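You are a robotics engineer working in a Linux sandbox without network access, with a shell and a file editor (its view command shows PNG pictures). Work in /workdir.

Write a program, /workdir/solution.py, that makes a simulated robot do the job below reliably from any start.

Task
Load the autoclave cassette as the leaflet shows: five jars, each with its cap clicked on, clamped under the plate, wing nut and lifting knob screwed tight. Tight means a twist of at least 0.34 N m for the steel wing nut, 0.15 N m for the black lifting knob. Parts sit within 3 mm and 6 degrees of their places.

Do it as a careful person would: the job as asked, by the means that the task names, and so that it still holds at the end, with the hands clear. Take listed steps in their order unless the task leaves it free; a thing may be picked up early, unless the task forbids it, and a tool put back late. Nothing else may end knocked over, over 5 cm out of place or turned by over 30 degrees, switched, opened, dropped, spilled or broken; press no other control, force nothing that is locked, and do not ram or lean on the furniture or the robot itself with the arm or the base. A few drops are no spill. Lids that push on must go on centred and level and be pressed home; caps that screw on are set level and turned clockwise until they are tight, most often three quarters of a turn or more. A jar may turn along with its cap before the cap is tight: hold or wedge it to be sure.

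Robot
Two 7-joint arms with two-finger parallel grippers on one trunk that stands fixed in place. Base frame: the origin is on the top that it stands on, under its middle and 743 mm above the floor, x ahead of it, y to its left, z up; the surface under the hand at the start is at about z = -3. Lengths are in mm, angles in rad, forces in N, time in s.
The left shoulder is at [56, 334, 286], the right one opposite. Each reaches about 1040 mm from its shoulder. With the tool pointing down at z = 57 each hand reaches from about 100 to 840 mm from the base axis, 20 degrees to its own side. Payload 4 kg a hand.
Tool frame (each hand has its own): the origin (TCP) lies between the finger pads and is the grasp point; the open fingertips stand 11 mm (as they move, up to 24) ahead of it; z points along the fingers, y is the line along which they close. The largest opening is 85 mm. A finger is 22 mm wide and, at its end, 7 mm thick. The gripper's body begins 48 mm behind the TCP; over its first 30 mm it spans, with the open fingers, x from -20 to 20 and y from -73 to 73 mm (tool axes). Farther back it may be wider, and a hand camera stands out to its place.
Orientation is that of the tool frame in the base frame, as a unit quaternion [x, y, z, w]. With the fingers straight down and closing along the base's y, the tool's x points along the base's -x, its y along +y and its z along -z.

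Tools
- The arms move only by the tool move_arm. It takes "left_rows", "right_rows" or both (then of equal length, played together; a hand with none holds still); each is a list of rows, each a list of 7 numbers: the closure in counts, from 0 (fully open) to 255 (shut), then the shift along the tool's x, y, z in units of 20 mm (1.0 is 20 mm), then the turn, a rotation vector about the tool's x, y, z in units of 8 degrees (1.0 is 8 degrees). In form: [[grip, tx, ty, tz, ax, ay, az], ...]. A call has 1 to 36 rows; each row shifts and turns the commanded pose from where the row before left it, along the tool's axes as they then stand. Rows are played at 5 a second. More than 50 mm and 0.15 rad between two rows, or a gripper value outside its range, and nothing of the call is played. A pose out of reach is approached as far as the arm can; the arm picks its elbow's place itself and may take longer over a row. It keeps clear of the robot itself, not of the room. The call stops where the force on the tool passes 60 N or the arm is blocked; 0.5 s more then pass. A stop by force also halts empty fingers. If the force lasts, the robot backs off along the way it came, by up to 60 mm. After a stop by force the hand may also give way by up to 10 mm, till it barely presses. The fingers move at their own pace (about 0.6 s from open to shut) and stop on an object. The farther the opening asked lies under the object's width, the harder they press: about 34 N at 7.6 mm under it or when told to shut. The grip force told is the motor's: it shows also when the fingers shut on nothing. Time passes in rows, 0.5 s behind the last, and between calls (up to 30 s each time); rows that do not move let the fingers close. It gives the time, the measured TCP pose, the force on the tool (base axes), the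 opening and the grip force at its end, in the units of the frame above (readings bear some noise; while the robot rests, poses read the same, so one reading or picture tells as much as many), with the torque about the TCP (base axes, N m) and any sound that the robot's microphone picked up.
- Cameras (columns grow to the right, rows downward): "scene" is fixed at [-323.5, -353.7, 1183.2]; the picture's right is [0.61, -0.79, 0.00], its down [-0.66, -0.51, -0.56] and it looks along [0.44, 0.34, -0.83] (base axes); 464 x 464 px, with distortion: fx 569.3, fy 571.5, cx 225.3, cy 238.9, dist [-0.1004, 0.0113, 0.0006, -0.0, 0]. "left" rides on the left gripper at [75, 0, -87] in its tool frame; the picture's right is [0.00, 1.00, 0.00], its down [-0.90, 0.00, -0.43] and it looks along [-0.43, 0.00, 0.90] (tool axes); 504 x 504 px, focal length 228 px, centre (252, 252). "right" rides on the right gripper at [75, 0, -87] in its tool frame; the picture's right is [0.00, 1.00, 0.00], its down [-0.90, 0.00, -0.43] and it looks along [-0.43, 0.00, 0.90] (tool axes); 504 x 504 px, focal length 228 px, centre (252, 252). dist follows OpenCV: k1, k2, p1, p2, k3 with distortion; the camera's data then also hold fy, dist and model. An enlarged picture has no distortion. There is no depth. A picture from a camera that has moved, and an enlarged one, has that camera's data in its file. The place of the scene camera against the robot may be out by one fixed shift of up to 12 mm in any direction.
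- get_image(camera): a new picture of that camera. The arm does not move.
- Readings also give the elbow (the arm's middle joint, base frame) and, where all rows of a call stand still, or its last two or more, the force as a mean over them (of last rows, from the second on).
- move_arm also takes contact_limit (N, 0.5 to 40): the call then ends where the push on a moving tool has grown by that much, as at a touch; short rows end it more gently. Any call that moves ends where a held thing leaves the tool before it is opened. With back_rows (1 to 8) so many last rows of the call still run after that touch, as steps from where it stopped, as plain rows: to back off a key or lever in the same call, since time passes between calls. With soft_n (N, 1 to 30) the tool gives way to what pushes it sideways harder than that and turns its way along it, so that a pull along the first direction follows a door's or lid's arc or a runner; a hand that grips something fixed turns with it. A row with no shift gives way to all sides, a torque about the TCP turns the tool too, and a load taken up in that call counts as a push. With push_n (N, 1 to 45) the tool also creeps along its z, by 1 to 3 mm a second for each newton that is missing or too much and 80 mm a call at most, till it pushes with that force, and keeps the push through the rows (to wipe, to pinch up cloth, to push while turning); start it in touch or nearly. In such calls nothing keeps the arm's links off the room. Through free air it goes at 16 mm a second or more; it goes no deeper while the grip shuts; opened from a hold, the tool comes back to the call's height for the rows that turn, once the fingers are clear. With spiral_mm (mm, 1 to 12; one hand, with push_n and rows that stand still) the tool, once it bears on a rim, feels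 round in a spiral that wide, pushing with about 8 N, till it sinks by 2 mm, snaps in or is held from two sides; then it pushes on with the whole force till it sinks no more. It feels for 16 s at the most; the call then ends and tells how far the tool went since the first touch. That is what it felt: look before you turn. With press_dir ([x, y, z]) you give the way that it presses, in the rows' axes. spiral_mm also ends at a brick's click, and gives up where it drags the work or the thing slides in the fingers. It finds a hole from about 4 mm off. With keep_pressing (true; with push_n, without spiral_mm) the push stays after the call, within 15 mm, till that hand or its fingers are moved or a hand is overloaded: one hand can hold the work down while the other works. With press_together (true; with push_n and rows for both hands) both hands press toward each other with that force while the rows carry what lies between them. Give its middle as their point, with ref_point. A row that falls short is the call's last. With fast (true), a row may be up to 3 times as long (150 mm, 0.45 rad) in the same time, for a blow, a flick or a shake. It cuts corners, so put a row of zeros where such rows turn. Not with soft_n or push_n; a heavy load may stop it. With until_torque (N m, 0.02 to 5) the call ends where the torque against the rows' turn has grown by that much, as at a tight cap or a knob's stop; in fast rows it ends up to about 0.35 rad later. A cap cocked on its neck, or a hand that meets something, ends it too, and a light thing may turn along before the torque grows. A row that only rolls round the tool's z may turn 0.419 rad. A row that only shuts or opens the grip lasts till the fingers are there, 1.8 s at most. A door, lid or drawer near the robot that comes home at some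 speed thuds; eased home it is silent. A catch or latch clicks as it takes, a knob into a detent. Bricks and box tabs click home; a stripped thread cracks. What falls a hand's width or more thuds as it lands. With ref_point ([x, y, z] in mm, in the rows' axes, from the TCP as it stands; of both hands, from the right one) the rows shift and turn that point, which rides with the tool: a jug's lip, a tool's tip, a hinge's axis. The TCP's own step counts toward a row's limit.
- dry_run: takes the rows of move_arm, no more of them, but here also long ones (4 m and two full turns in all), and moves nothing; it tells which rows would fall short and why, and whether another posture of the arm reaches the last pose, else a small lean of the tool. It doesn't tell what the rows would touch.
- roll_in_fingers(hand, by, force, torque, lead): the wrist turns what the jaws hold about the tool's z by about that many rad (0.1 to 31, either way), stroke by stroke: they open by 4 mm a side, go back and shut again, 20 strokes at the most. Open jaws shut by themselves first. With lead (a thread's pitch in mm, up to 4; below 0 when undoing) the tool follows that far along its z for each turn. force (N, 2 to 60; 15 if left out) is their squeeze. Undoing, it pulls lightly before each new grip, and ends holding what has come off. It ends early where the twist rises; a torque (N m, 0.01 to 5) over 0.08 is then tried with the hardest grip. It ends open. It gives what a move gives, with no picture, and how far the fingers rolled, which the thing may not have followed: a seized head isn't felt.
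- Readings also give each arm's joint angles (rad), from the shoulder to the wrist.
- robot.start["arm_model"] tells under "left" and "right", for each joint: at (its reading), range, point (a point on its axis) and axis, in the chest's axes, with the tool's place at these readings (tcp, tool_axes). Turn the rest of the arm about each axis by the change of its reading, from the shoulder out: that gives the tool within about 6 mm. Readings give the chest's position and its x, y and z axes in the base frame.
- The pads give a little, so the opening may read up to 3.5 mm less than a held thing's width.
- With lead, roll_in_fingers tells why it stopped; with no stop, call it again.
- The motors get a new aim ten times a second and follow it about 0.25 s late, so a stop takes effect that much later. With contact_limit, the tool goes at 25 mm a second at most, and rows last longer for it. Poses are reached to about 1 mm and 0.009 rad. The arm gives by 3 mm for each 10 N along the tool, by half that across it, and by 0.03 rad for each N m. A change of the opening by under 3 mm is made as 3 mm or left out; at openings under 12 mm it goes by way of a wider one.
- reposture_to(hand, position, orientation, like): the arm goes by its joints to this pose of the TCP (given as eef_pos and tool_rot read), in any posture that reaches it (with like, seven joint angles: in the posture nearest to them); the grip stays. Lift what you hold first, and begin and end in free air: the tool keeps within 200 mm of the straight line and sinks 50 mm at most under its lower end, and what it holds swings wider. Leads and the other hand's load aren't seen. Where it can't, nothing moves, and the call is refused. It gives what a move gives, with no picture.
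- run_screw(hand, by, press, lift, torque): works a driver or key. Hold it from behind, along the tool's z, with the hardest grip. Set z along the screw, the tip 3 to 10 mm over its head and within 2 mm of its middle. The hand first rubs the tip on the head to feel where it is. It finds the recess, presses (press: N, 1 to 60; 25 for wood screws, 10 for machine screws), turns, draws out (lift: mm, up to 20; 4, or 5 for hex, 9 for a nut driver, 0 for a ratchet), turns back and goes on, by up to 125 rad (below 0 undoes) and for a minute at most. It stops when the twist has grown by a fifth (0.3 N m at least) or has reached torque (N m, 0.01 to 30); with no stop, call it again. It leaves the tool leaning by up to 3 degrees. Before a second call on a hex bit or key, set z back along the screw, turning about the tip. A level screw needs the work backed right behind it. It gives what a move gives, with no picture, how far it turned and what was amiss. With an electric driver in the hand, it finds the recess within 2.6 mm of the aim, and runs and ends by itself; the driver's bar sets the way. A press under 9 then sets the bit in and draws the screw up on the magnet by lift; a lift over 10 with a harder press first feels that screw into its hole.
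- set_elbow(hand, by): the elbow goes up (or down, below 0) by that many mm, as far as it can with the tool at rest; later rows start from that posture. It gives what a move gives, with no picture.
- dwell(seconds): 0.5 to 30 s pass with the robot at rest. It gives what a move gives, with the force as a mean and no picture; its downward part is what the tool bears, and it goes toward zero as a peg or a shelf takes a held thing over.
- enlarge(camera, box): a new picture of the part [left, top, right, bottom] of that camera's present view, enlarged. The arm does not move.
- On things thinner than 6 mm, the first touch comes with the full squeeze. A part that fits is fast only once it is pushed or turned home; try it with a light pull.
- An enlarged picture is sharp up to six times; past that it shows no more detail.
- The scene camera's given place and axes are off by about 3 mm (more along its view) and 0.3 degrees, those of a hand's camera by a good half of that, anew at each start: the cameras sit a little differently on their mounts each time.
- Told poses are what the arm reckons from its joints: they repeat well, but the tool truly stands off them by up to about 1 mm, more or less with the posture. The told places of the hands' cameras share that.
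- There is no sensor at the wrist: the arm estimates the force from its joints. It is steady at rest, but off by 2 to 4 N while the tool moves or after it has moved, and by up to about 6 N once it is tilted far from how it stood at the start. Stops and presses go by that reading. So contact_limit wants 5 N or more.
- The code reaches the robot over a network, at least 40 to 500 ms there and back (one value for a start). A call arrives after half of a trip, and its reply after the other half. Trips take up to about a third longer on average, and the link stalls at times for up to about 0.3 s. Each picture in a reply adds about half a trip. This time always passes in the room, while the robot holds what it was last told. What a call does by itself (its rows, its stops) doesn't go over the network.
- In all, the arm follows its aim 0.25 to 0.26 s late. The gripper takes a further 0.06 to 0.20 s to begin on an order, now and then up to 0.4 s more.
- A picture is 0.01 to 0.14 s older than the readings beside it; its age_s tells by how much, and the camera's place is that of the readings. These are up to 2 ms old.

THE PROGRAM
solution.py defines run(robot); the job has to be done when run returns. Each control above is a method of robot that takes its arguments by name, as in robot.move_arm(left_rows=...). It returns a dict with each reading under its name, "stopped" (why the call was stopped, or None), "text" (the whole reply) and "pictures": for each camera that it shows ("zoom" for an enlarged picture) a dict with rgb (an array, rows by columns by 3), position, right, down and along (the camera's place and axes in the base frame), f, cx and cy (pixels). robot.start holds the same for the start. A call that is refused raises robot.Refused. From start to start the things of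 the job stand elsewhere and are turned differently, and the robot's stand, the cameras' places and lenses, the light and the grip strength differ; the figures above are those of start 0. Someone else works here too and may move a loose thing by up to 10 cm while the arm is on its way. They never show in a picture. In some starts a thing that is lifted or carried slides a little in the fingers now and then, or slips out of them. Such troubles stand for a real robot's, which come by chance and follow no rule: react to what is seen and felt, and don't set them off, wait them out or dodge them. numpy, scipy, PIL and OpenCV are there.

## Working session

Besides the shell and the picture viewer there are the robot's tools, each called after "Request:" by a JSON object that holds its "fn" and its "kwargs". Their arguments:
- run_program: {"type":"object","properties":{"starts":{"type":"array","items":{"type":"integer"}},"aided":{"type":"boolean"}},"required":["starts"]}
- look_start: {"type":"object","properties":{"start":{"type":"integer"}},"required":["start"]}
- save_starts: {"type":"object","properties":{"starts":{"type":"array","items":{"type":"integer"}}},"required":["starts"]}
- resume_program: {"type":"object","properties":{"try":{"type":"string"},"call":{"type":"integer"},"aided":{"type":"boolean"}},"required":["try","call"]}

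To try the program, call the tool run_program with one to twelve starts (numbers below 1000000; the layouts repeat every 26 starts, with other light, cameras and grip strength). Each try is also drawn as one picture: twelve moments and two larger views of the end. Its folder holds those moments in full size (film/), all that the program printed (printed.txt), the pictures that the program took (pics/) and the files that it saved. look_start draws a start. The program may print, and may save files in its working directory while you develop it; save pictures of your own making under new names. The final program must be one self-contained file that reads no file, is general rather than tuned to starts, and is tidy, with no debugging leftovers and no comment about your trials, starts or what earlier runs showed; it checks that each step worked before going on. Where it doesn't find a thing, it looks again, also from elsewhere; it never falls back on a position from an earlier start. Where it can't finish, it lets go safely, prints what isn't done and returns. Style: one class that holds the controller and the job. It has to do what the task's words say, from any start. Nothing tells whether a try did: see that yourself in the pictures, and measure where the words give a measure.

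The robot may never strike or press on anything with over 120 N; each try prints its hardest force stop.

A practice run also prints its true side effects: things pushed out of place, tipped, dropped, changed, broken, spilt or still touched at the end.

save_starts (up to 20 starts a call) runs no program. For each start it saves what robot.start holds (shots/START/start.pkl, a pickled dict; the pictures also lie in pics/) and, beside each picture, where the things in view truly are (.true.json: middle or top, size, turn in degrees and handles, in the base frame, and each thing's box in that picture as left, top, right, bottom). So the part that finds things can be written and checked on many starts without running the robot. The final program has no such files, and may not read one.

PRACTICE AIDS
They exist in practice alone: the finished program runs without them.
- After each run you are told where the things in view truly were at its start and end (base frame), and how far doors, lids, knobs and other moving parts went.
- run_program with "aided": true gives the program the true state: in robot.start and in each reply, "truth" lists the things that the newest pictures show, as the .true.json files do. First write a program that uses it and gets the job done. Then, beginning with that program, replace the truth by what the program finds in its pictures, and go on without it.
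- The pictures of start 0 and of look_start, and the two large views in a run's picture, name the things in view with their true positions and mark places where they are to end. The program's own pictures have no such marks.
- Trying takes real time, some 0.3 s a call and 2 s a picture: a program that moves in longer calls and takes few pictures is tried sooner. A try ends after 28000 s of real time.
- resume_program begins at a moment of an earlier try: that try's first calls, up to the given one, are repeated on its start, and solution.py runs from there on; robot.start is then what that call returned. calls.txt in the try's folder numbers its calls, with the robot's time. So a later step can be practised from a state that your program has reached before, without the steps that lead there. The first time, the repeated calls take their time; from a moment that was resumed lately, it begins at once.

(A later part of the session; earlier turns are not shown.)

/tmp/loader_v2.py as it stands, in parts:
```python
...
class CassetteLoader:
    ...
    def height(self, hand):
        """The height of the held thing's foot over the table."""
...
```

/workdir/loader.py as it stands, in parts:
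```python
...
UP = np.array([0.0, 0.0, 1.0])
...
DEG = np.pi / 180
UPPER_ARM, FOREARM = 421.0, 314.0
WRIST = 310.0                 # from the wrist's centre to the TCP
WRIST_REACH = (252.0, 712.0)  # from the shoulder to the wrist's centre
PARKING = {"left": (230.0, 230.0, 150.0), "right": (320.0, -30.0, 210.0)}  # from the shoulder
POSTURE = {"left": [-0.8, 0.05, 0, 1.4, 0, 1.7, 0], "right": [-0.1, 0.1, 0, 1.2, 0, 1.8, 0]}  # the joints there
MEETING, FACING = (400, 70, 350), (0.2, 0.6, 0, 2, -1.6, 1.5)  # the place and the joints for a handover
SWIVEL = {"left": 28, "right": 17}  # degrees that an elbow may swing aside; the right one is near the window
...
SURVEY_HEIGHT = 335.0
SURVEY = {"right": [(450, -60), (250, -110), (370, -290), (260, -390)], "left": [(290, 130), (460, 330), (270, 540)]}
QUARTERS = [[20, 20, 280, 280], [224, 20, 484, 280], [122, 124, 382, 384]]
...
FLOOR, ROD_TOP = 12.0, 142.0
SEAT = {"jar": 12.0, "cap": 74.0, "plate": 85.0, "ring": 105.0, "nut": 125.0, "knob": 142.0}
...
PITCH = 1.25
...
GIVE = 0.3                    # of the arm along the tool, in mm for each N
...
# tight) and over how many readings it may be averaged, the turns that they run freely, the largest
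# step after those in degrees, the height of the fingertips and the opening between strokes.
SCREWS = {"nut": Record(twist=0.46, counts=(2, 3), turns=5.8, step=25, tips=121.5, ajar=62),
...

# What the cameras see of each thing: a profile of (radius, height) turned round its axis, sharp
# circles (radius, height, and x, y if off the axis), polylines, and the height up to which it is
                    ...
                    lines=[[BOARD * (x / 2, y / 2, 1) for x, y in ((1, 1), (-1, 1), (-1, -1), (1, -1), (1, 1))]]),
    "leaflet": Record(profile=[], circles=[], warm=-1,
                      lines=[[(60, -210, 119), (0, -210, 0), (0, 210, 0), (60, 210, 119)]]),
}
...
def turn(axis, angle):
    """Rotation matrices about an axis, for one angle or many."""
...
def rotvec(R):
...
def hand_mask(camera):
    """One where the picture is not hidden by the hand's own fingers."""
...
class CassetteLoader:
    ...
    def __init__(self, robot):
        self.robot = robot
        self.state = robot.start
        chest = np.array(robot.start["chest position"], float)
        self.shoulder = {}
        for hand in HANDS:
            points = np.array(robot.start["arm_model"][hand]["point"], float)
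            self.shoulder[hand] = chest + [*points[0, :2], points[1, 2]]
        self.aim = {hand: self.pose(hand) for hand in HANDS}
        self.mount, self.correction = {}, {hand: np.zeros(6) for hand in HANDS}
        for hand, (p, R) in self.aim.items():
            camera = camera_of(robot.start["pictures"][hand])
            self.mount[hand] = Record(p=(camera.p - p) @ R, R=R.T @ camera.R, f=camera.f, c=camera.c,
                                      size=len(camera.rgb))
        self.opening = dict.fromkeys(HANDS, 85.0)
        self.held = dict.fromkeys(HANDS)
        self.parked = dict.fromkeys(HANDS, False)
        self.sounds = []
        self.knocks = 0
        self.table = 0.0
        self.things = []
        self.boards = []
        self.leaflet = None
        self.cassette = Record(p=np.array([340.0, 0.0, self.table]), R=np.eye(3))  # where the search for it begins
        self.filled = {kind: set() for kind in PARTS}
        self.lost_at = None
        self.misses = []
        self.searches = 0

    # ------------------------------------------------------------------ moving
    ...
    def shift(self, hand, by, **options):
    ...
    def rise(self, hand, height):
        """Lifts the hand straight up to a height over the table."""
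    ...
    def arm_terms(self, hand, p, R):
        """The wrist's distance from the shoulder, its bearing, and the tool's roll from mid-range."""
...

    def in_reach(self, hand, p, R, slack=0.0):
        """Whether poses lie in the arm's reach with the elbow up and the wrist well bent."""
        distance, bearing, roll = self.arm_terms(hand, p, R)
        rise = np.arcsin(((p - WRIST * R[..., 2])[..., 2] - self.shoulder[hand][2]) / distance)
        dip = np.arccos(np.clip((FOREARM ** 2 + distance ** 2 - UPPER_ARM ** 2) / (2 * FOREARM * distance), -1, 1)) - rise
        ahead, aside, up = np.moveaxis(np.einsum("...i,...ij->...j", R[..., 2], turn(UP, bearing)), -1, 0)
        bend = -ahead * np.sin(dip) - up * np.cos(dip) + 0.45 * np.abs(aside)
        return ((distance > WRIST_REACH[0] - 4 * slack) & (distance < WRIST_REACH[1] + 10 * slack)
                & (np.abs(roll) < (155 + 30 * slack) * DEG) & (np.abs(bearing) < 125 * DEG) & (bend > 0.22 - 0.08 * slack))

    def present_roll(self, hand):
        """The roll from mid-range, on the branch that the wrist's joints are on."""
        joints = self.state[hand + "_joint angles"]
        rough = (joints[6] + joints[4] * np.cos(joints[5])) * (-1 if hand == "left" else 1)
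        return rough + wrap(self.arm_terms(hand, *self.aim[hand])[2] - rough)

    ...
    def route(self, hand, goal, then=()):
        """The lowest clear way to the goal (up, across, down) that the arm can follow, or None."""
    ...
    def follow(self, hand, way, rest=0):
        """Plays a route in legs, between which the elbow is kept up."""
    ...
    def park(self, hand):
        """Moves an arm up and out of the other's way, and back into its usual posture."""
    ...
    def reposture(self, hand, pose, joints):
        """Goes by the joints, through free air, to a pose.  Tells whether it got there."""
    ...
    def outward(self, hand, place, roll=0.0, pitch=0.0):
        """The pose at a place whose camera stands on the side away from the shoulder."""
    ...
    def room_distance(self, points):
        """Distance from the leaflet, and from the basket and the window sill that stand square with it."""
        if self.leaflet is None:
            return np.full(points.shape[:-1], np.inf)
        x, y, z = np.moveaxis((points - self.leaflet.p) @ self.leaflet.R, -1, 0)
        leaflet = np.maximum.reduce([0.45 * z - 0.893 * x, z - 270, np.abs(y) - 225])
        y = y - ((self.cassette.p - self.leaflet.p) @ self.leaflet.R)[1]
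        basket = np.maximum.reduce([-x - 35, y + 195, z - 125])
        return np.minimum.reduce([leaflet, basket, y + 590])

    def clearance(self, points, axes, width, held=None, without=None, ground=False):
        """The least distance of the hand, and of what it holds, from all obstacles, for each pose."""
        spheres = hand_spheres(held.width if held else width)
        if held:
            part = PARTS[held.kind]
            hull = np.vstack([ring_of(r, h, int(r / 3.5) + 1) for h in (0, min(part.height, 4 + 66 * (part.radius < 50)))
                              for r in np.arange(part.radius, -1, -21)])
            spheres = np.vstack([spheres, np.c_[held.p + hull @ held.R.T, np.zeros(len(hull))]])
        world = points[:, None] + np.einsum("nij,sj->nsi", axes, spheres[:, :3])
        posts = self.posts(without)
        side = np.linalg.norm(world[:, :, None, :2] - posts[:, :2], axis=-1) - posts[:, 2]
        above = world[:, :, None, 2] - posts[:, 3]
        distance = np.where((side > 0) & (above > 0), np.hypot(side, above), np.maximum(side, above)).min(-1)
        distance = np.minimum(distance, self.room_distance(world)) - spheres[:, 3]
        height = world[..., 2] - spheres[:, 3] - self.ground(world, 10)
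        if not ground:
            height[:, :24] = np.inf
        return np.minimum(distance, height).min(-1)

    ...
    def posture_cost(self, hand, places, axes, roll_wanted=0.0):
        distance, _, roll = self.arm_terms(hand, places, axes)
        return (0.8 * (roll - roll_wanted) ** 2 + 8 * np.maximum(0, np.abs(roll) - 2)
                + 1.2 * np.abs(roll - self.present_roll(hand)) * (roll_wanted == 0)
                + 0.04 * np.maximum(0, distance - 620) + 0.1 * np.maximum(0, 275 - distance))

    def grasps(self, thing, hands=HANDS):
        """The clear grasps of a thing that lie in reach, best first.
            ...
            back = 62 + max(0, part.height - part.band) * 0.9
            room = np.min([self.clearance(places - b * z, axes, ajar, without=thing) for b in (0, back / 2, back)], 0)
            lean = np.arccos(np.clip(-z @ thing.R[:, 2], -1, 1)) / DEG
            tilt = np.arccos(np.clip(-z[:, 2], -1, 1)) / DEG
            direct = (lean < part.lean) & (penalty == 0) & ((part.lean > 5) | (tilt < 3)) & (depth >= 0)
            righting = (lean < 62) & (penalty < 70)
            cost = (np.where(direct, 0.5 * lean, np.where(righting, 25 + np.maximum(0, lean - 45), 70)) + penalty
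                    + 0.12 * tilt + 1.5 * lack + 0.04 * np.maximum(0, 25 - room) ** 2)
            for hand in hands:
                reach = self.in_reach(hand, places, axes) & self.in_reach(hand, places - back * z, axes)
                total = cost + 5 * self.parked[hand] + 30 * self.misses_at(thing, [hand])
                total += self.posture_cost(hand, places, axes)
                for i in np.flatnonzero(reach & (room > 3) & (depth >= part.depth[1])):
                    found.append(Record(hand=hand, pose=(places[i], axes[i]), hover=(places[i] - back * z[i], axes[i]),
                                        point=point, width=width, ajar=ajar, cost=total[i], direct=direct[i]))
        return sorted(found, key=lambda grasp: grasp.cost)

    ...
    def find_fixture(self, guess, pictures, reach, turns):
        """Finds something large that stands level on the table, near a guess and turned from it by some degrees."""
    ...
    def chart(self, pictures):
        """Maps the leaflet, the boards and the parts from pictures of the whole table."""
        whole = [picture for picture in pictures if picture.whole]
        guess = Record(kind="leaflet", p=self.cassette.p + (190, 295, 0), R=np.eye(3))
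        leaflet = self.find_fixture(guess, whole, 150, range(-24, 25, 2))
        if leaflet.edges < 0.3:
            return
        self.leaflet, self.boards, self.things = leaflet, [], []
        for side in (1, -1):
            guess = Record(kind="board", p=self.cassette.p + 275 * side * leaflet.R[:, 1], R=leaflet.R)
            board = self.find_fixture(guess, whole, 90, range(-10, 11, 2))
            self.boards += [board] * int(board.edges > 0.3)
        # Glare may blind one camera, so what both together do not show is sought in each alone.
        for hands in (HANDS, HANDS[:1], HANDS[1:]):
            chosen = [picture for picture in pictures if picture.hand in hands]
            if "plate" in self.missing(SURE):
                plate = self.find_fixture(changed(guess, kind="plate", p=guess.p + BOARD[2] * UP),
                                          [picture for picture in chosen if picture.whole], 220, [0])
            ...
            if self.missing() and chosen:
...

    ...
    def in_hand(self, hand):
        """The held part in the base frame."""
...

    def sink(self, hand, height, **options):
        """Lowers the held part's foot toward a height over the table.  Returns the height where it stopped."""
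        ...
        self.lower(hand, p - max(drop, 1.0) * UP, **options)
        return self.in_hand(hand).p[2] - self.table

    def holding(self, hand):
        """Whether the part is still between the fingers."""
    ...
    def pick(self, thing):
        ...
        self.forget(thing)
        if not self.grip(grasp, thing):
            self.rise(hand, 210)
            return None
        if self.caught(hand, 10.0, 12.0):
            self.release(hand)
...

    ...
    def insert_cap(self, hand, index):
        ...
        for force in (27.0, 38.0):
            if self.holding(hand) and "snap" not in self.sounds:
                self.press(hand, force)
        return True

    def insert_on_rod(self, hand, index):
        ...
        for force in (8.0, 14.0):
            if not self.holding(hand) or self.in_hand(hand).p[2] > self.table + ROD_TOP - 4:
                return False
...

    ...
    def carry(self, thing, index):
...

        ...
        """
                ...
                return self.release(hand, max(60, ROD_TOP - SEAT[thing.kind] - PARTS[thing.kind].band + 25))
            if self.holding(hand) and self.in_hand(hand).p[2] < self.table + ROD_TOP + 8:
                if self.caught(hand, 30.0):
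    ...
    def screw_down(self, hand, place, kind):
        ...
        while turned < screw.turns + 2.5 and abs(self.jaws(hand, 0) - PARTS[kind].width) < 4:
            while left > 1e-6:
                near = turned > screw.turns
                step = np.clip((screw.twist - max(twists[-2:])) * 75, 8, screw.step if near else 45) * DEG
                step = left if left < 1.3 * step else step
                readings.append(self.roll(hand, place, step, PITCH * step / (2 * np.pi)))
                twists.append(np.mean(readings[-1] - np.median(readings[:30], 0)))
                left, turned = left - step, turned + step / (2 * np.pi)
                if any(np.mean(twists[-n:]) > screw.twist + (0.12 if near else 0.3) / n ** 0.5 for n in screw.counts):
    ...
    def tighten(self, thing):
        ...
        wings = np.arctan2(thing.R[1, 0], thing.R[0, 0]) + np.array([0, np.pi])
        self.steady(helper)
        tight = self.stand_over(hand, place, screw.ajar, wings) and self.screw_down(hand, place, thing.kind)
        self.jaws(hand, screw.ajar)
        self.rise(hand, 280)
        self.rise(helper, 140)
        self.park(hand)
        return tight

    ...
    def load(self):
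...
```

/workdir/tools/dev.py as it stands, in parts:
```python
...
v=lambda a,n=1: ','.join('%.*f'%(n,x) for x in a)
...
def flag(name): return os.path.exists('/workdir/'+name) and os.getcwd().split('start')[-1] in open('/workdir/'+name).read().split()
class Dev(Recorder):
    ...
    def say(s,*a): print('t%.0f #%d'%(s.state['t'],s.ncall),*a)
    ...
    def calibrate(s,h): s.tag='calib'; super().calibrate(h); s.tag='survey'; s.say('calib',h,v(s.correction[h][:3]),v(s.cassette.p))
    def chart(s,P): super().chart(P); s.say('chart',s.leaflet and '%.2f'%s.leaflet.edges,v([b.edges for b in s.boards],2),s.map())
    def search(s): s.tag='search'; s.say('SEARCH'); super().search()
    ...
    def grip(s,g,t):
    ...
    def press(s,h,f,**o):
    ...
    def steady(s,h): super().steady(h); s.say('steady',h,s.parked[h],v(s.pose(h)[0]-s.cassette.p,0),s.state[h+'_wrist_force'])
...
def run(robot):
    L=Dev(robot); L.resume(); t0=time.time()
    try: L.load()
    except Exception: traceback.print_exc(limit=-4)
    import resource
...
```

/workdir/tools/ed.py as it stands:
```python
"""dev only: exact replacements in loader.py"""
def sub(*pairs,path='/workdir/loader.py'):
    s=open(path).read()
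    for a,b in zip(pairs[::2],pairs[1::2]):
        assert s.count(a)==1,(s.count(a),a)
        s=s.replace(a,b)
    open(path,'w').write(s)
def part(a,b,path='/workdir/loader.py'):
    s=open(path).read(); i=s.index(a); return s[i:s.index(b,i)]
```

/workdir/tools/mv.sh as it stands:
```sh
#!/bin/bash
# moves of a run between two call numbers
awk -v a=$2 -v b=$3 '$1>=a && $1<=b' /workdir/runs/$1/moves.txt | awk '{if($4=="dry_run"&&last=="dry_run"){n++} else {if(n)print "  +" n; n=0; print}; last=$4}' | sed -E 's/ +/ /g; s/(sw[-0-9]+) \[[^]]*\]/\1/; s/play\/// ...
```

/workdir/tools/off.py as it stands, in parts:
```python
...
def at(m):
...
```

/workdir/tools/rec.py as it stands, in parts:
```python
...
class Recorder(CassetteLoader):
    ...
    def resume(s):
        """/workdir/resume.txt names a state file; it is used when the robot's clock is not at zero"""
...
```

```bash
cd /workdir
python3 - <<'E'
import sys; sys.path.insert(0,'tools')
from ed import *
sub('''PARKING = {"left": (230.0, 230.0, 150.0), "right": (320.0, -30.0, 210.0)}  # from the shoulder
POSTURE = {"left": [-0.8, 0.05, 0, 1.4, 0, 1.7, 0], "right": [-0.1, 0.1, 0, 1.2, 0, 1.8, 0]}  # the joints there
''','''PARKING = {"left": (320.0, 320.0, 150.0), "right": (430.0, 20.0, 210.0)}  # from the shoulder
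POSTURE = {"left": [-0.8, 0.35, 0, 1.1, 0, 1.7, 0], "right": [0.05, 0.35, 0, 0.85, 0, 1.95, 0]}  # the joints there
''')
sub('''    "leaflet": Record(profile=[], circles=[], warm=-1,
''','''    "sill": Record(profile=[], circles=[], warm=-1, lines=[[(x, 0, 123) for x in (-120, 80, 280)]]),
    "leaflet": Record(profile=[], circles=[], warm=-1,
''')
sub('''        self.leaflet = None
''','''        self.leaflet = self.sill = None
''')
sub('''        self.misses = []
''','''        self.misses = []
        self.failed_grasps = []
''')
sub(part('''        """Distance from the leaflet, and from the basket''','''    def clearance('''),
'''        """Distance from the leaflet, the basket, the window, and its sill with the plants."""
        if self.leaflet is None:
            return np.full(points.shape[:-1], np.inf)
        x, y, z = np.moveaxis((points - self.leaflet.p) @ self.leaflet.R, -1, 0)
        leaflet = np.maximum.reduce([0.45 * z - 0.893 * x, z - 270, np.abs(y) - 225])
        x, y, z = np.moveaxis((points - self.sill.p) @ self.sill.R, -1, 0)
        basket = np.maximum.reduce([(self.leaflet.p - self.sill.p) @ self.sill.R[:, 0] - 45 - x, y - 350, z - 128])
        return np.minimum.reduce([leaflet, basket, y + 45, np.maximum(y - 12, np.abs(z - 240) - 125)])

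''')
sub('''        self.leaflet, self.boards, self.things = leaflet, [], []
''','''        guess = Record(kind="sill", p=leaflet.p - leaflet.R @ (250, 840, 0), R=leaflet.R)
        sill = self.find_fixture(guess, whole, 45, range(-7, 8))
        self.leaflet, self.sill, self.boards, self.things = leaflet, sill if sill.edges > 0.3 else guess, [], []
''')
sub('''(370, -290), (260, -390)]''','''(370, -290), (260, -375)]''')
sub(part('''    def in_reach(''','''    def present_roll('''),
'''    def wrist_bend(self, hand, p, R):
        """How far the wrist is from straight, with the elbow up.  A sideways bend counts for less."""
        distance, bearing, _ = self.arm_terms(hand, p, R)
        dip = np.arccos(np.clip((FOREARM ** 2 + distance ** 2 - UPPER_ARM ** 2) / (2 * FOREARM * distance), -1, 1))
        dip = dip - np.arcsin(((p - WRIST * R[..., 2])[..., 2] - self.shoulder[hand][2]) / distance)
        ahead, aside, up = np.moveaxis(np.einsum("...i,...ij->...j", R[..., 2], turn(UP, bearing)), -1, 0)
        return -ahead * np.sin(dip) - up * np.cos(dip) + 0.45 * np.abs(aside)

    def in_reach(self, hand, p, R, slack=0.0):
        """Whether poses lie in the arm's reach with the elbow up and the wrist well bent."""
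        distance, bearing, roll = self.arm_terms(hand, p, R)
        return ((distance > WRIST_REACH[0] - 4 * slack) & (distance < WRIST_REACH[1] + 10 * slack)
                & (np.abs(roll) < (155 + 30 * slack) * DEG) & (np.abs(bearing) < 125 * DEG)
                & (self.wrist_bend(hand, p, R) > 0.22 - 0.08 * slack))

''')
sub('''                + 0.04 * np.maximum(0, distance - 620) + 0.1 * np.maximum(0, 275 - distance))
''','''                + 0.04 * np.maximum(0, distance - 620) + 0.1 * np.maximum(0, 275 - distance)
                + 25 * np.maximum(0, 0.55 - self.wrist_bend(hand, places, axes)))
''')
sub('''            for hand in hands:
                reach = self.in_reach''','''            for p, R in self.failed_grasps:
                cost += 40 * ((np.linalg.norm(places - p, axis=-1) < 30) & ((axes * R).sum((1, 2)) > 2.6))
            for hand in hands:
                reach = self.in_reach''')
sub('''        if not self.grip(grasp, thing):
            self.rise(hand, 210)
''','''        if not self.grip(grasp, thing):
            self.failed_grasps.append(grasp.pose)
            self.rise(hand, 210)
''')
sub('''            if self.holding(hand) and "snap" not in self.sounds:
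                self.press(hand, force)
''','''            # A cap that slides between the pads is left to the fingertips.
            if self.holding(hand) and "snap" not in self.sounds and self.height(hand) > SEAT["cap"] - 3:
                self.press(hand, force)
''')
sub('''    def sink(self, hand''','''    def height(self, hand):
        """How high the held part's foot is over the table."""
        return self.in_hand(hand).p[2] - self.table

    def sink(self, hand''',
'''        return self.in_hand(hand).p[2] - self.table

    def holding''','''        return self.height(hand)

    def holding''',
'''self.in_hand(hand).p[2] > self.table + ROD_TOP - 4''','''self.height(hand) > ROD_TOP - 4''',
'''self.in_hand(hand).p[2] < self.table + ROD_TOP + 8''','''self.height(hand) < ROD_TOP + 8''')
sub(part('''# step after those in degrees''','''# What the cameras see'''),
'''# step after those in degrees, the height of the fingertips, the opening between strokes, and the
# push in N that keeps the cassette from turning along, where the other hand does not hold it.
SCREWS = {"nut": Record(twist=0.46, counts=(2, 3), turns=5.8, step=25, tips=121.5, ajar=62, push=0),
          "knob": Record(twist=0.2, counts=(1, 2, 5), turns=4.75, step=3, tips=154, ajar=42, push=15)}

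''')
sub('''            while left > 1e-6:
''','''            sink = GIVE * screw.push
            while left > 1e-6:
''',
'''step, PITCH * step / (2 * np.pi)))''','''step, sink + PITCH * step / (2 * np.pi)))''',
'''left, turned = left - step, turned + step / (2 * np.pi)''','''left, turned, sink = left - step, turned + step / (2 * np.pi), 0''')
sub('''        self.steady(helper)
        tight''','''        if not screw.push:
            self.steady(helper)
        tight''',
'''        self.rise(helper, 140)
        self.park(hand)
''','''        if not screw.push:
            self.rise(helper, 140)
            self.park(hand)
''')
sub('''s.say('chart',s.leaflet and '%.2f'%s.leaflet.edges,''','''s.say('chart',s.leaflet and '%.2f sill %.2f'%(s.leaflet.edges,getattr(s.sill,'edges',-1)),''',
'''L.resume(); t0''','''L.resume(); L.sill=L.sill or L.leaflet and Record(p=L.leaflet.p-L.leaflet.R@(250,840,0),R=L.leaflet.R); t0''',path='/workdir/tools/dev.py')
E
cat > tools/t_sill2.py <<'E'
import sys; sys.path.insert(0,'tools')
from off import *
import glob,os
for d in sorted(glob.glob('runs/02[2-9]_start*')):
    if not os.path.exists(d+'/shots.pkl'): continue
    S=[]
    with open(d+'/shots.pkl','rb') as f:
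        try:
            for i in range(60): S.append(pickle.load(f))
        except EOFError: pass
    T={}
    for m in S:
        for t in m['truth']: T.setdefault(t['name'],t)
    if 'pink balsam' not in T or S[-1]['leaflet'] is None or S[0]['t']>50: continue
    a=np.radians(T['pink balsam']['yaw']-90); R=turn(UP,a); c=lambda k:np.array(T[k]['centre']); P=c('pink balsam')*[1,1,0]+S[-1]['table']*UP
    W=[]
    for m in S:
        if m['tag']=='survey' and m['whole'] and m['by'][0]!='find_cassette':
            m=dict(m); m['rgb']=cv2.imdecode(np.frombuffer(m.pop('png'),np.uint8),1)[...,::-1].copy(); m=Record(**m); m.free=hand_mask(m); W.append(m)
    L=at(Record(**S[-1])); l=L.leaflet
    s=L.find_fixture(Record(kind="sill", p=l.p - l.R @ (250, 840, 0), R=l.R),W,45,range(-7,8))
    print(d[-2:],'%.2f'%s.edges,v((s.p-P)@R,0),'%.1f'%(rotvec(R.T@s.R)[2]/DEG),end=' | ')
E
python3 tools/t_sill2.py; ls runs/028_start52/states | tail -7; echo /workdir/runs/028_start52/states/0613_knob.pkl > resume.txt
```

```text
30 0.91 -176,56,-0 -0.3 | 27 0.87 -214,56,2 0.3 | 38 0.92 -150,57,1 -0.3 | 43 0.94 -202,56,-0 -0.1 | 27 0.87 -210,57,3 0.2 | 32 0.92 -135,54,-2 -0.3 | 34 0.90 -125,55,0 0.2 | 42 0.92 -153,55,1 -0.0 | 48 0.93 -85,55,1 -0.1 | 51 0.92 -157,55,1 0.4 | 32 0.92 -131,54,-2 -0.3 | 34 0.90 -124,55,0 0.2 | 48 0.93 -153,56,2 -0.2 | 52 0.88 -134,55,3 0.3 | 54 0.92 -167,54,1 0.4 | 55 0.91 -131,54,1 0.2 | 57 0.93 -171,55,-1 0.1 | 58 0.92 -125,57,3 0.3 | 61 0.93 -164,56,1 -0.1 | 62 0.93 -139,56,-1 -0.5 | 63 0.92 -243,57,0 -0.2 | 0409_nut.pkl
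0590_knob.pkl
0613_knob.pkl
0747_knob.pkl
0889_knob.pkl
1097_knob.pkl
1305_knob.pkl
```

Request:
{"fn": "resume_program", "kwargs": {"try": "028_start52", "call": 613, "aided": true}}

```text
start 52: the program ran to its end; ended at 999 s after 42 calls; force stops 0; side effects: none; picture: runs/029_start52/film.png
truly, at the start (base frame, mm): steel cassette base middle [328.0, 1.0, 68.0], turned -103.0 degrees; squash paste jar middle [491.0, 459.0, 32.0], turned 120.0 degrees; squash paste jar middle [479.0, -19.0, 32.0], turned 65.0 degrees; squash paste jar middle [526.0, 245.0, 40.0], turned -175.0 degrees; squash paste jar middle [285.0, 467.0, 32.0], turned -23.0 degrees; squash paste jar middle [475.0, 98.0, 32.0], turned 160.0 degrees; clamping plate middle [364.0, -253.0, 15.0], turned -100.0 degrees; red buffer ring middle [88.0, -255.0, 3.0], turned -115.0 degrees; gold press-on cap middle [274.0, 343.0, 10.0], turned -33.0 degrees; gold press-on cap middle [456.0, 337.0, 10.0], turned 81.0 degrees; gold press-on cap middle [397.0, 490.0, 2.0], turned -122.0 degrees; gold press-on cap middle [149.0, 226.0, 2.0], turned 45.0 degrees; gold press-on cap middle [324.0, 165.0, 10.0], turned -129.0 degrees; steel wing nut middle [114.0, -122.0, 7.0], turned 82.0 degrees; black lifting knob middle [195.0, -226.0, 19.0], turned 97.0 degrees; paste jar board middle [403.0, 278.0, 1.0], turned -100.0 degrees
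truly, at the end (base frame, mm): steel cassette base middle [328.0, 1.0, 68.0], turned -103.0 degrees; squash paste jar middle [298.0, -50.0, 43.0], turned -28.0 degrees; squash paste jar middle [384.0, 24.0, 43.0], turned 93.0 degrees; squash paste jar middle [324.0, 61.0, 43.0], turned 111.0 degrees; squash paste jar middle [368.0, -44.0, 43.0], turned -76.0 degrees; squash paste jar middle [270.0, 16.0, 43.0], turned -149.0 degrees; clamping plate middle [328.0, 2.0, 92.0], turned -62.0 degrees; red buffer ring middle [328.0, 2.0, 108.0], turned -108.0 degrees; gold press-on cap middle [368.0, -44.0, 76.0], turned -61.0 degrees; gold press-on cap middle [324.0, 61.0, 76.0], turned 51.0 degrees; gold press-on cap middle [384.0, 24.0, 76.0], turned -178.0 degrees; gold press-on cap middle [270.0, 16.0, 76.0], turned 27.0 degrees; gold press-on cap middle [298.0, -50.0, 76.0], turned -63.0 degrees; steel wing nut middle [328.0, 1.0, 124.0], turned 146.0 degrees; black lifting knob middle [328.0, 1.0, 155.0], turned 64.0 degrees; red geranium middle [493.0, -617.0, 254.0], turned 80.0 degrees
```

```bash
cd /workdir; cat runs/029_start52/log.txt | cut -c1-200; tools/mv.sh 029_start52 613 622; tools/mv.sh 029_start52 646 660
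```

```text
t955 #630 grip knob 409,-226,5 tilt 0 s0.73 err 0.2,-0.3,-0.5 tilt 0 r D cost13 27.6 64.9
t979 #643   left knob 327.8,1.3,140.2 tilt 0
t990 #649 REFUSED move_arm row 1 steps farther than a row can; nothing moved
stopped, because row 1 steps farther than a row can; nothing moved; not fitted: 1 x knob
end 998.7 real 93 cpu 2 mem 144
616 t936.2 r 6 follow/park [ 432.9 -254.5 248.2] tilt31 d361 b34 roll-51 sw11 [1.7, 0.1, 1.3, 2.1, 0.5, 0.6, -1.1]
617 t938.7 r 6 follow/park [ 491.7 -310.9 495.9] tilt0 d677 b3 roll0 sw22 [0.4, 0.3, 0.7, 0.8, -0.2, 2.0, 0.2]
618 t940.4 r set_elbow 0 raise_elbow/follow/park [ 491.6 -310.8 496. ] tilt0 d677 b3 roll0 sw11 [0.2, 0.3, 0.4, 0.8, -0.1, 1.9, 0.1]
620 t943.7 r 11 follow/travel [ 353. -267.5 139.9] tilt0 d342 b12 roll24 sw2 [0.3, 0.2, 0.2, 2.2, -0.0, 0.6, 0.5]
646 t985.2 r 11 follow/travel [328.6 1.9 205.9] tilt0 d484 b51 roll58 sw-4 [0.7, 0.3, -0.1, 1.7, 0.0, 1.0, 0.9]
647 t987.6 r 8 stand_over/tighten [328.1 2. 173.7] tilt0 d470 b51 roll58 sw-5 [0.7, 0.4, -0.1, 1.7, 0.0, 0.9, 0.9]
648 t989.4 r 1 jaws/screw_down [327.7 1.9 174.2] tilt0 d470 b51 roll58 sw-5 [0.7, 0.4, -0.1, 1.7, 0.0, 0.9, 0.9]
649 t990.4 r 1 jaws/screw_down [327.7 1.9 174.2] tilt0 d470 b51 roll58 sw-5 [0.7, 0.4, -0.1, 1.7, 0.0, 0.9, 0.9]
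650 t992.0 r 1 jaws/let_go [328.1 2.1 174.1] tilt0 d470 b51 roll57 sw-5 [0.7, 0.4, -0.1, 1.7, 0.0, 0.9, 0.9]
651 t994.1 r 7 shift/rise [328.8 1.6 276.4] tilt0 d521 b51 roll57 sw-4 [0.8, 0.3, -0.1, 1.5, 0.0, 1.2, 0.9]
653 t996.5 r 7 follow/park [ 409.5 -154.3 387.2] tilt0 d567 b27 roll29 sw1 [0.5, 0.1, 0.1, 1.4, -0.0, 1.5, 0.5]
654 t998.7 r 7 follow/park [ 490.4 -309.7 496.7] tilt0 d676 b3 roll0 sw9 [0.2, 0.3, 0.3, 0.8, -0.1, 1.9, 0.1]
```

```bash
cd /workdir && python3 - <<'E'
import sys; sys.path.insert(0,'tools')
from ed import *
sub('''            sink = GIVE * screw.push
''','''            if screw.push:
                self.shift(hand, -GIVE * screw.push * UP)
''',
'''step, sink + PITCH * step / (2 * np.pi)))''','''step, PITCH * step / (2 * np.pi)))''',
'''left, turned, sink = left - step, turned + step / (2 * np.pi), 0''','''left, turned = left - step, turned + step / (2 * np.pi)''')
sub('''    try: L.load()
''','''    if flag('TWIST'):
        h='right'; L.follow(h,L.route(h,L.outward(h,L.shoulder[h]+(320,-30,210))))
        L.reposture(h,L.outward(h,(353,-267,200)),[2.9,-.3,2.8,2.0,0,.8,0]); L.park(h); L.park('left'); L.reposture('left',L.aim['left'],POSTURE['left'])
    try: L.load()
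''',path='/workdir/tools/dev.py')
E
echo 52 > TWIST
```

```text
(no output)
```

Request:
{"fn": "resume_program", "kwargs": {"try": "028_start52", "call": 613, "aided": true}}

```text
start 52: the program ran to its end; ended at 1261 s after 251 calls; force stops 0; side effects: none; picture: runs/030_start52/film.png
truly, at the start (base frame, mm): steel cassette base middle [328.0, 1.0, 68.0], turned -103.0 degrees; squash paste jar middle [491.0, 459.0, 32.0], turned 120.0 degrees; squash paste jar middle [479.0, -19.0, 32.0], turned 65.0 degrees; squash paste jar middle [526.0, 245.0, 40.0], turned -175.0 degrees; squash paste jar middle [285.0, 467.0, 32.0], turned -23.0 degrees; squash paste jar middle [475.0, 98.0, 32.0], turned 160.0 degrees; clamping plate middle [364.0, -253.0, 15.0], turned -100.0 degrees; red buffer ring middle [88.0, -255.0, 3.0], turned -115.0 degrees; gold press-on cap middle [274.0, 343.0, 10.0], turned -33.0 degrees; gold press-on cap middle [456.0, 337.0, 10.0], turned 81.0 degrees; gold press-on cap middle [397.0, 490.0, 2.0], turned -122.0 degrees; gold press-on cap middle [149.0, 226.0, 2.0], turned 45.0 degrees; gold press-on cap middle [324.0, 165.0, 10.0], turned -129.0 degrees; steel wing nut middle [114.0, -122.0, 7.0], turned 82.0 degrees; black lifting knob middle [195.0, -226.0, 19.0], turned 97.0 degrees; paste jar board middle [403.0, 278.0, 1.0], turned -100.0 degrees
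truly, at the end (base frame, mm): steel cassette base middle [328.0, 1.0, 68.0], turned -103.0 degrees; squash paste jar middle [298.0, -50.0, 43.0], turned -28.0 degrees; squash paste jar middle [384.0, 24.0, 43.0], turned 93.0 degrees; squash paste jar middle [324.0, 61.0, 43.0], turned 111.0 degrees; squash paste jar middle [368.0, -44.0, 43.0], turned -76.0 degrees; squash paste jar middle [270.0, 16.0, 43.0], turned -149.0 degrees; clamping plate middle [328.0, 2.0, 92.0], turned -62.0 degrees; red buffer ring middle [328.0, 2.0, 108.0], turned -108.0 degrees; gold press-on cap middle [368.0, -44.0, 76.0], turned -61.0 degrees; gold press-on cap middle [324.0, 61.0, 76.0], turned 51.0 degrees; gold press-on cap middle [298.0, -50.0, 76.0], turned -63.0 degrees; steel wing nut middle [328.0, 1.0, 124.0], turned 146.0 degrees; black lifting knob middle [328.0, 1.0, 149.0], turned -167.0 degrees; red geranium middle [493.0, -617.0, 254.0], turned 80.0 degrees; pink balsam middle [328.0, -592.0, 233.0], turned 80.0 degrees
truly, parts that move: microwave timer dial turns from 0 (shut) to 300 (open) degrees: 0 at the start, 0 to 0 on the way, 0 at the end
```

```bash
cd /workdir && rm TWIST; cat runs/030_start52/log.txt | cut -c1-200; tools/mv.sh 030_start52 613 634; python3 -c "
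import numpy as np
R=np.load('runs/030_start52/knob.npy'); B=(R[:,1:]-np.median(R[:30,1:],0)).mean(1); print(np.median(R[:30,1:],0),(B*100).round().astype(int))"
```

```text
t986 #641 grip knob 409,-226,5 tilt 0 s0.80 err 0.2,-0.4,-0.4 tilt 0 l D cost10 27.6 64.9
t1016 #656   left knob 328.0,1.2,140.5 tilt 0
t1248 #857 knob turns 4.87 sd 0.05 3:-0.03 3:0.09 3:0.09 3:0.01 3:0.11 3:0.09 3:0.10 3:0.97
the cassette is loaded
end 1260.7 real 666 cpu 2 mem 141
616 t936.4 r 6 follow/run [ 388.7 -274. 247.9] tilt31 d325 b36 roll-56 sw16 [2.4, 0.1, 2.0, 2.2, 0.4, 0.6, -1.0]
617 t939.5 r 6 follow/run [ 382.4 -360.4 496.2] tilt0 d613 b-5 roll0 sw1 [2.4, -0.0, 2.5, 1.2, 0.0, 1.8, 0.0]
619 t944.7 r 3 reposture/run [ 354. -266.7 200.1] tilt0 d375 b12 roll0 sw-3 [2.7, -0.1, 2.5, 2.1, 0.0, 0.9, -0.0]
621 t947.2 r 7 follow/park [ 489.2 -311.2 496.5] tilt0 d675 b2 roll-0 sw-22 [2.7, -0.3, 2.3, 0.8, 0.3, 1.9, -0.1]
622 t948.8 r set_elbow 0 raise_elbow/follow/park [ 489.7 -310.8 496.2] tilt0 d675 b3 roll-0 sw-12 [2.8, -0.3, 2.6, 0.8, 0.1, 1.9, -0.0]
623 t950.1 r 3 shift/rise [ 489.7 -310.9 497.1] tilt0 d676 b3 roll-0 sw-12 [2.8, -0.3, 2.6, 0.8, 0.1, 1.9, -0.0]
625 t959.7 r 3 reposture/park [ 491. -310. 495.9] tilt0 d674 b3 roll0 sw-2 [0.0, 0.3, 0.0, 0.8, -0.0, 1.9, 0.0]
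627 t966.6 l 3 reposture/run [290.9 560. 436. ] tilt0 d564 b45 roll0 sw4 [0.9, -0.0, 1.6, 1.4, 0.0, 1.6, -0.0]
629 t970.0 l 8 follow/travel [319.6 311.9 340.7] tilt0 d448 b-4 roll-14 sw14 [1.0, -0.2, 0.7, 1.8, 0.1, 1.4, 0.0]
630 t972.4 l 8 follow/travel [349.2 64.6 245.1] tilt0 d477 b-43 roll-39 sw-10 [1.2, 0.2, 0.5, 1.7, -0.1, 1.1, 0.8]
631 t975.2 l 10 follow/travel [ 378.1 -181.7 149.9] tilt0 d627 b-58 roll-86 sw-9 [1.1, 0.8, 0.2, 1.1, -0.1, 1.2, 1.6]
[0.21       0.06206683] [  5  -5  -1   0   7   4  -1   4  -7  -4   0   9   6  -1  -3  10  -2  -7
   3  -4  -1  -9  -3   6  12  -3   4  -6  -2   8   3  -3   5  -4  12  -2
 -13  -2  -6   2   1  -2  -1   0  -1   2   5   3  -3  -9  -5  -2  -5  -8
   2   2   3   1   2   3  -3 -13   7   6   7  -1  -6  -7  -1   3   8  -2
   0  -3  -2  -7  -8  -3  12  12  -7   5  -2   2   1   4  -1  -4  -5  -4
   5   6  -2   9  -1   6   2  -5   2   5   6  -3 -11   6   6   8  -8   4
  -2   2   3  -2  11  -3   5 -10  -3   3  -2 -10 -11  -4   5   7   5   1
   2 -10   3  11  -3  11  -6  -6 -10  -6  -6  -5  -4  -3   9   9   1  11
   9  10  97]
```

```bash
cd /workdir && rm -f resume.txt && cp loader.py /tmp/loader_v6.py
```

```text
(no output)
```

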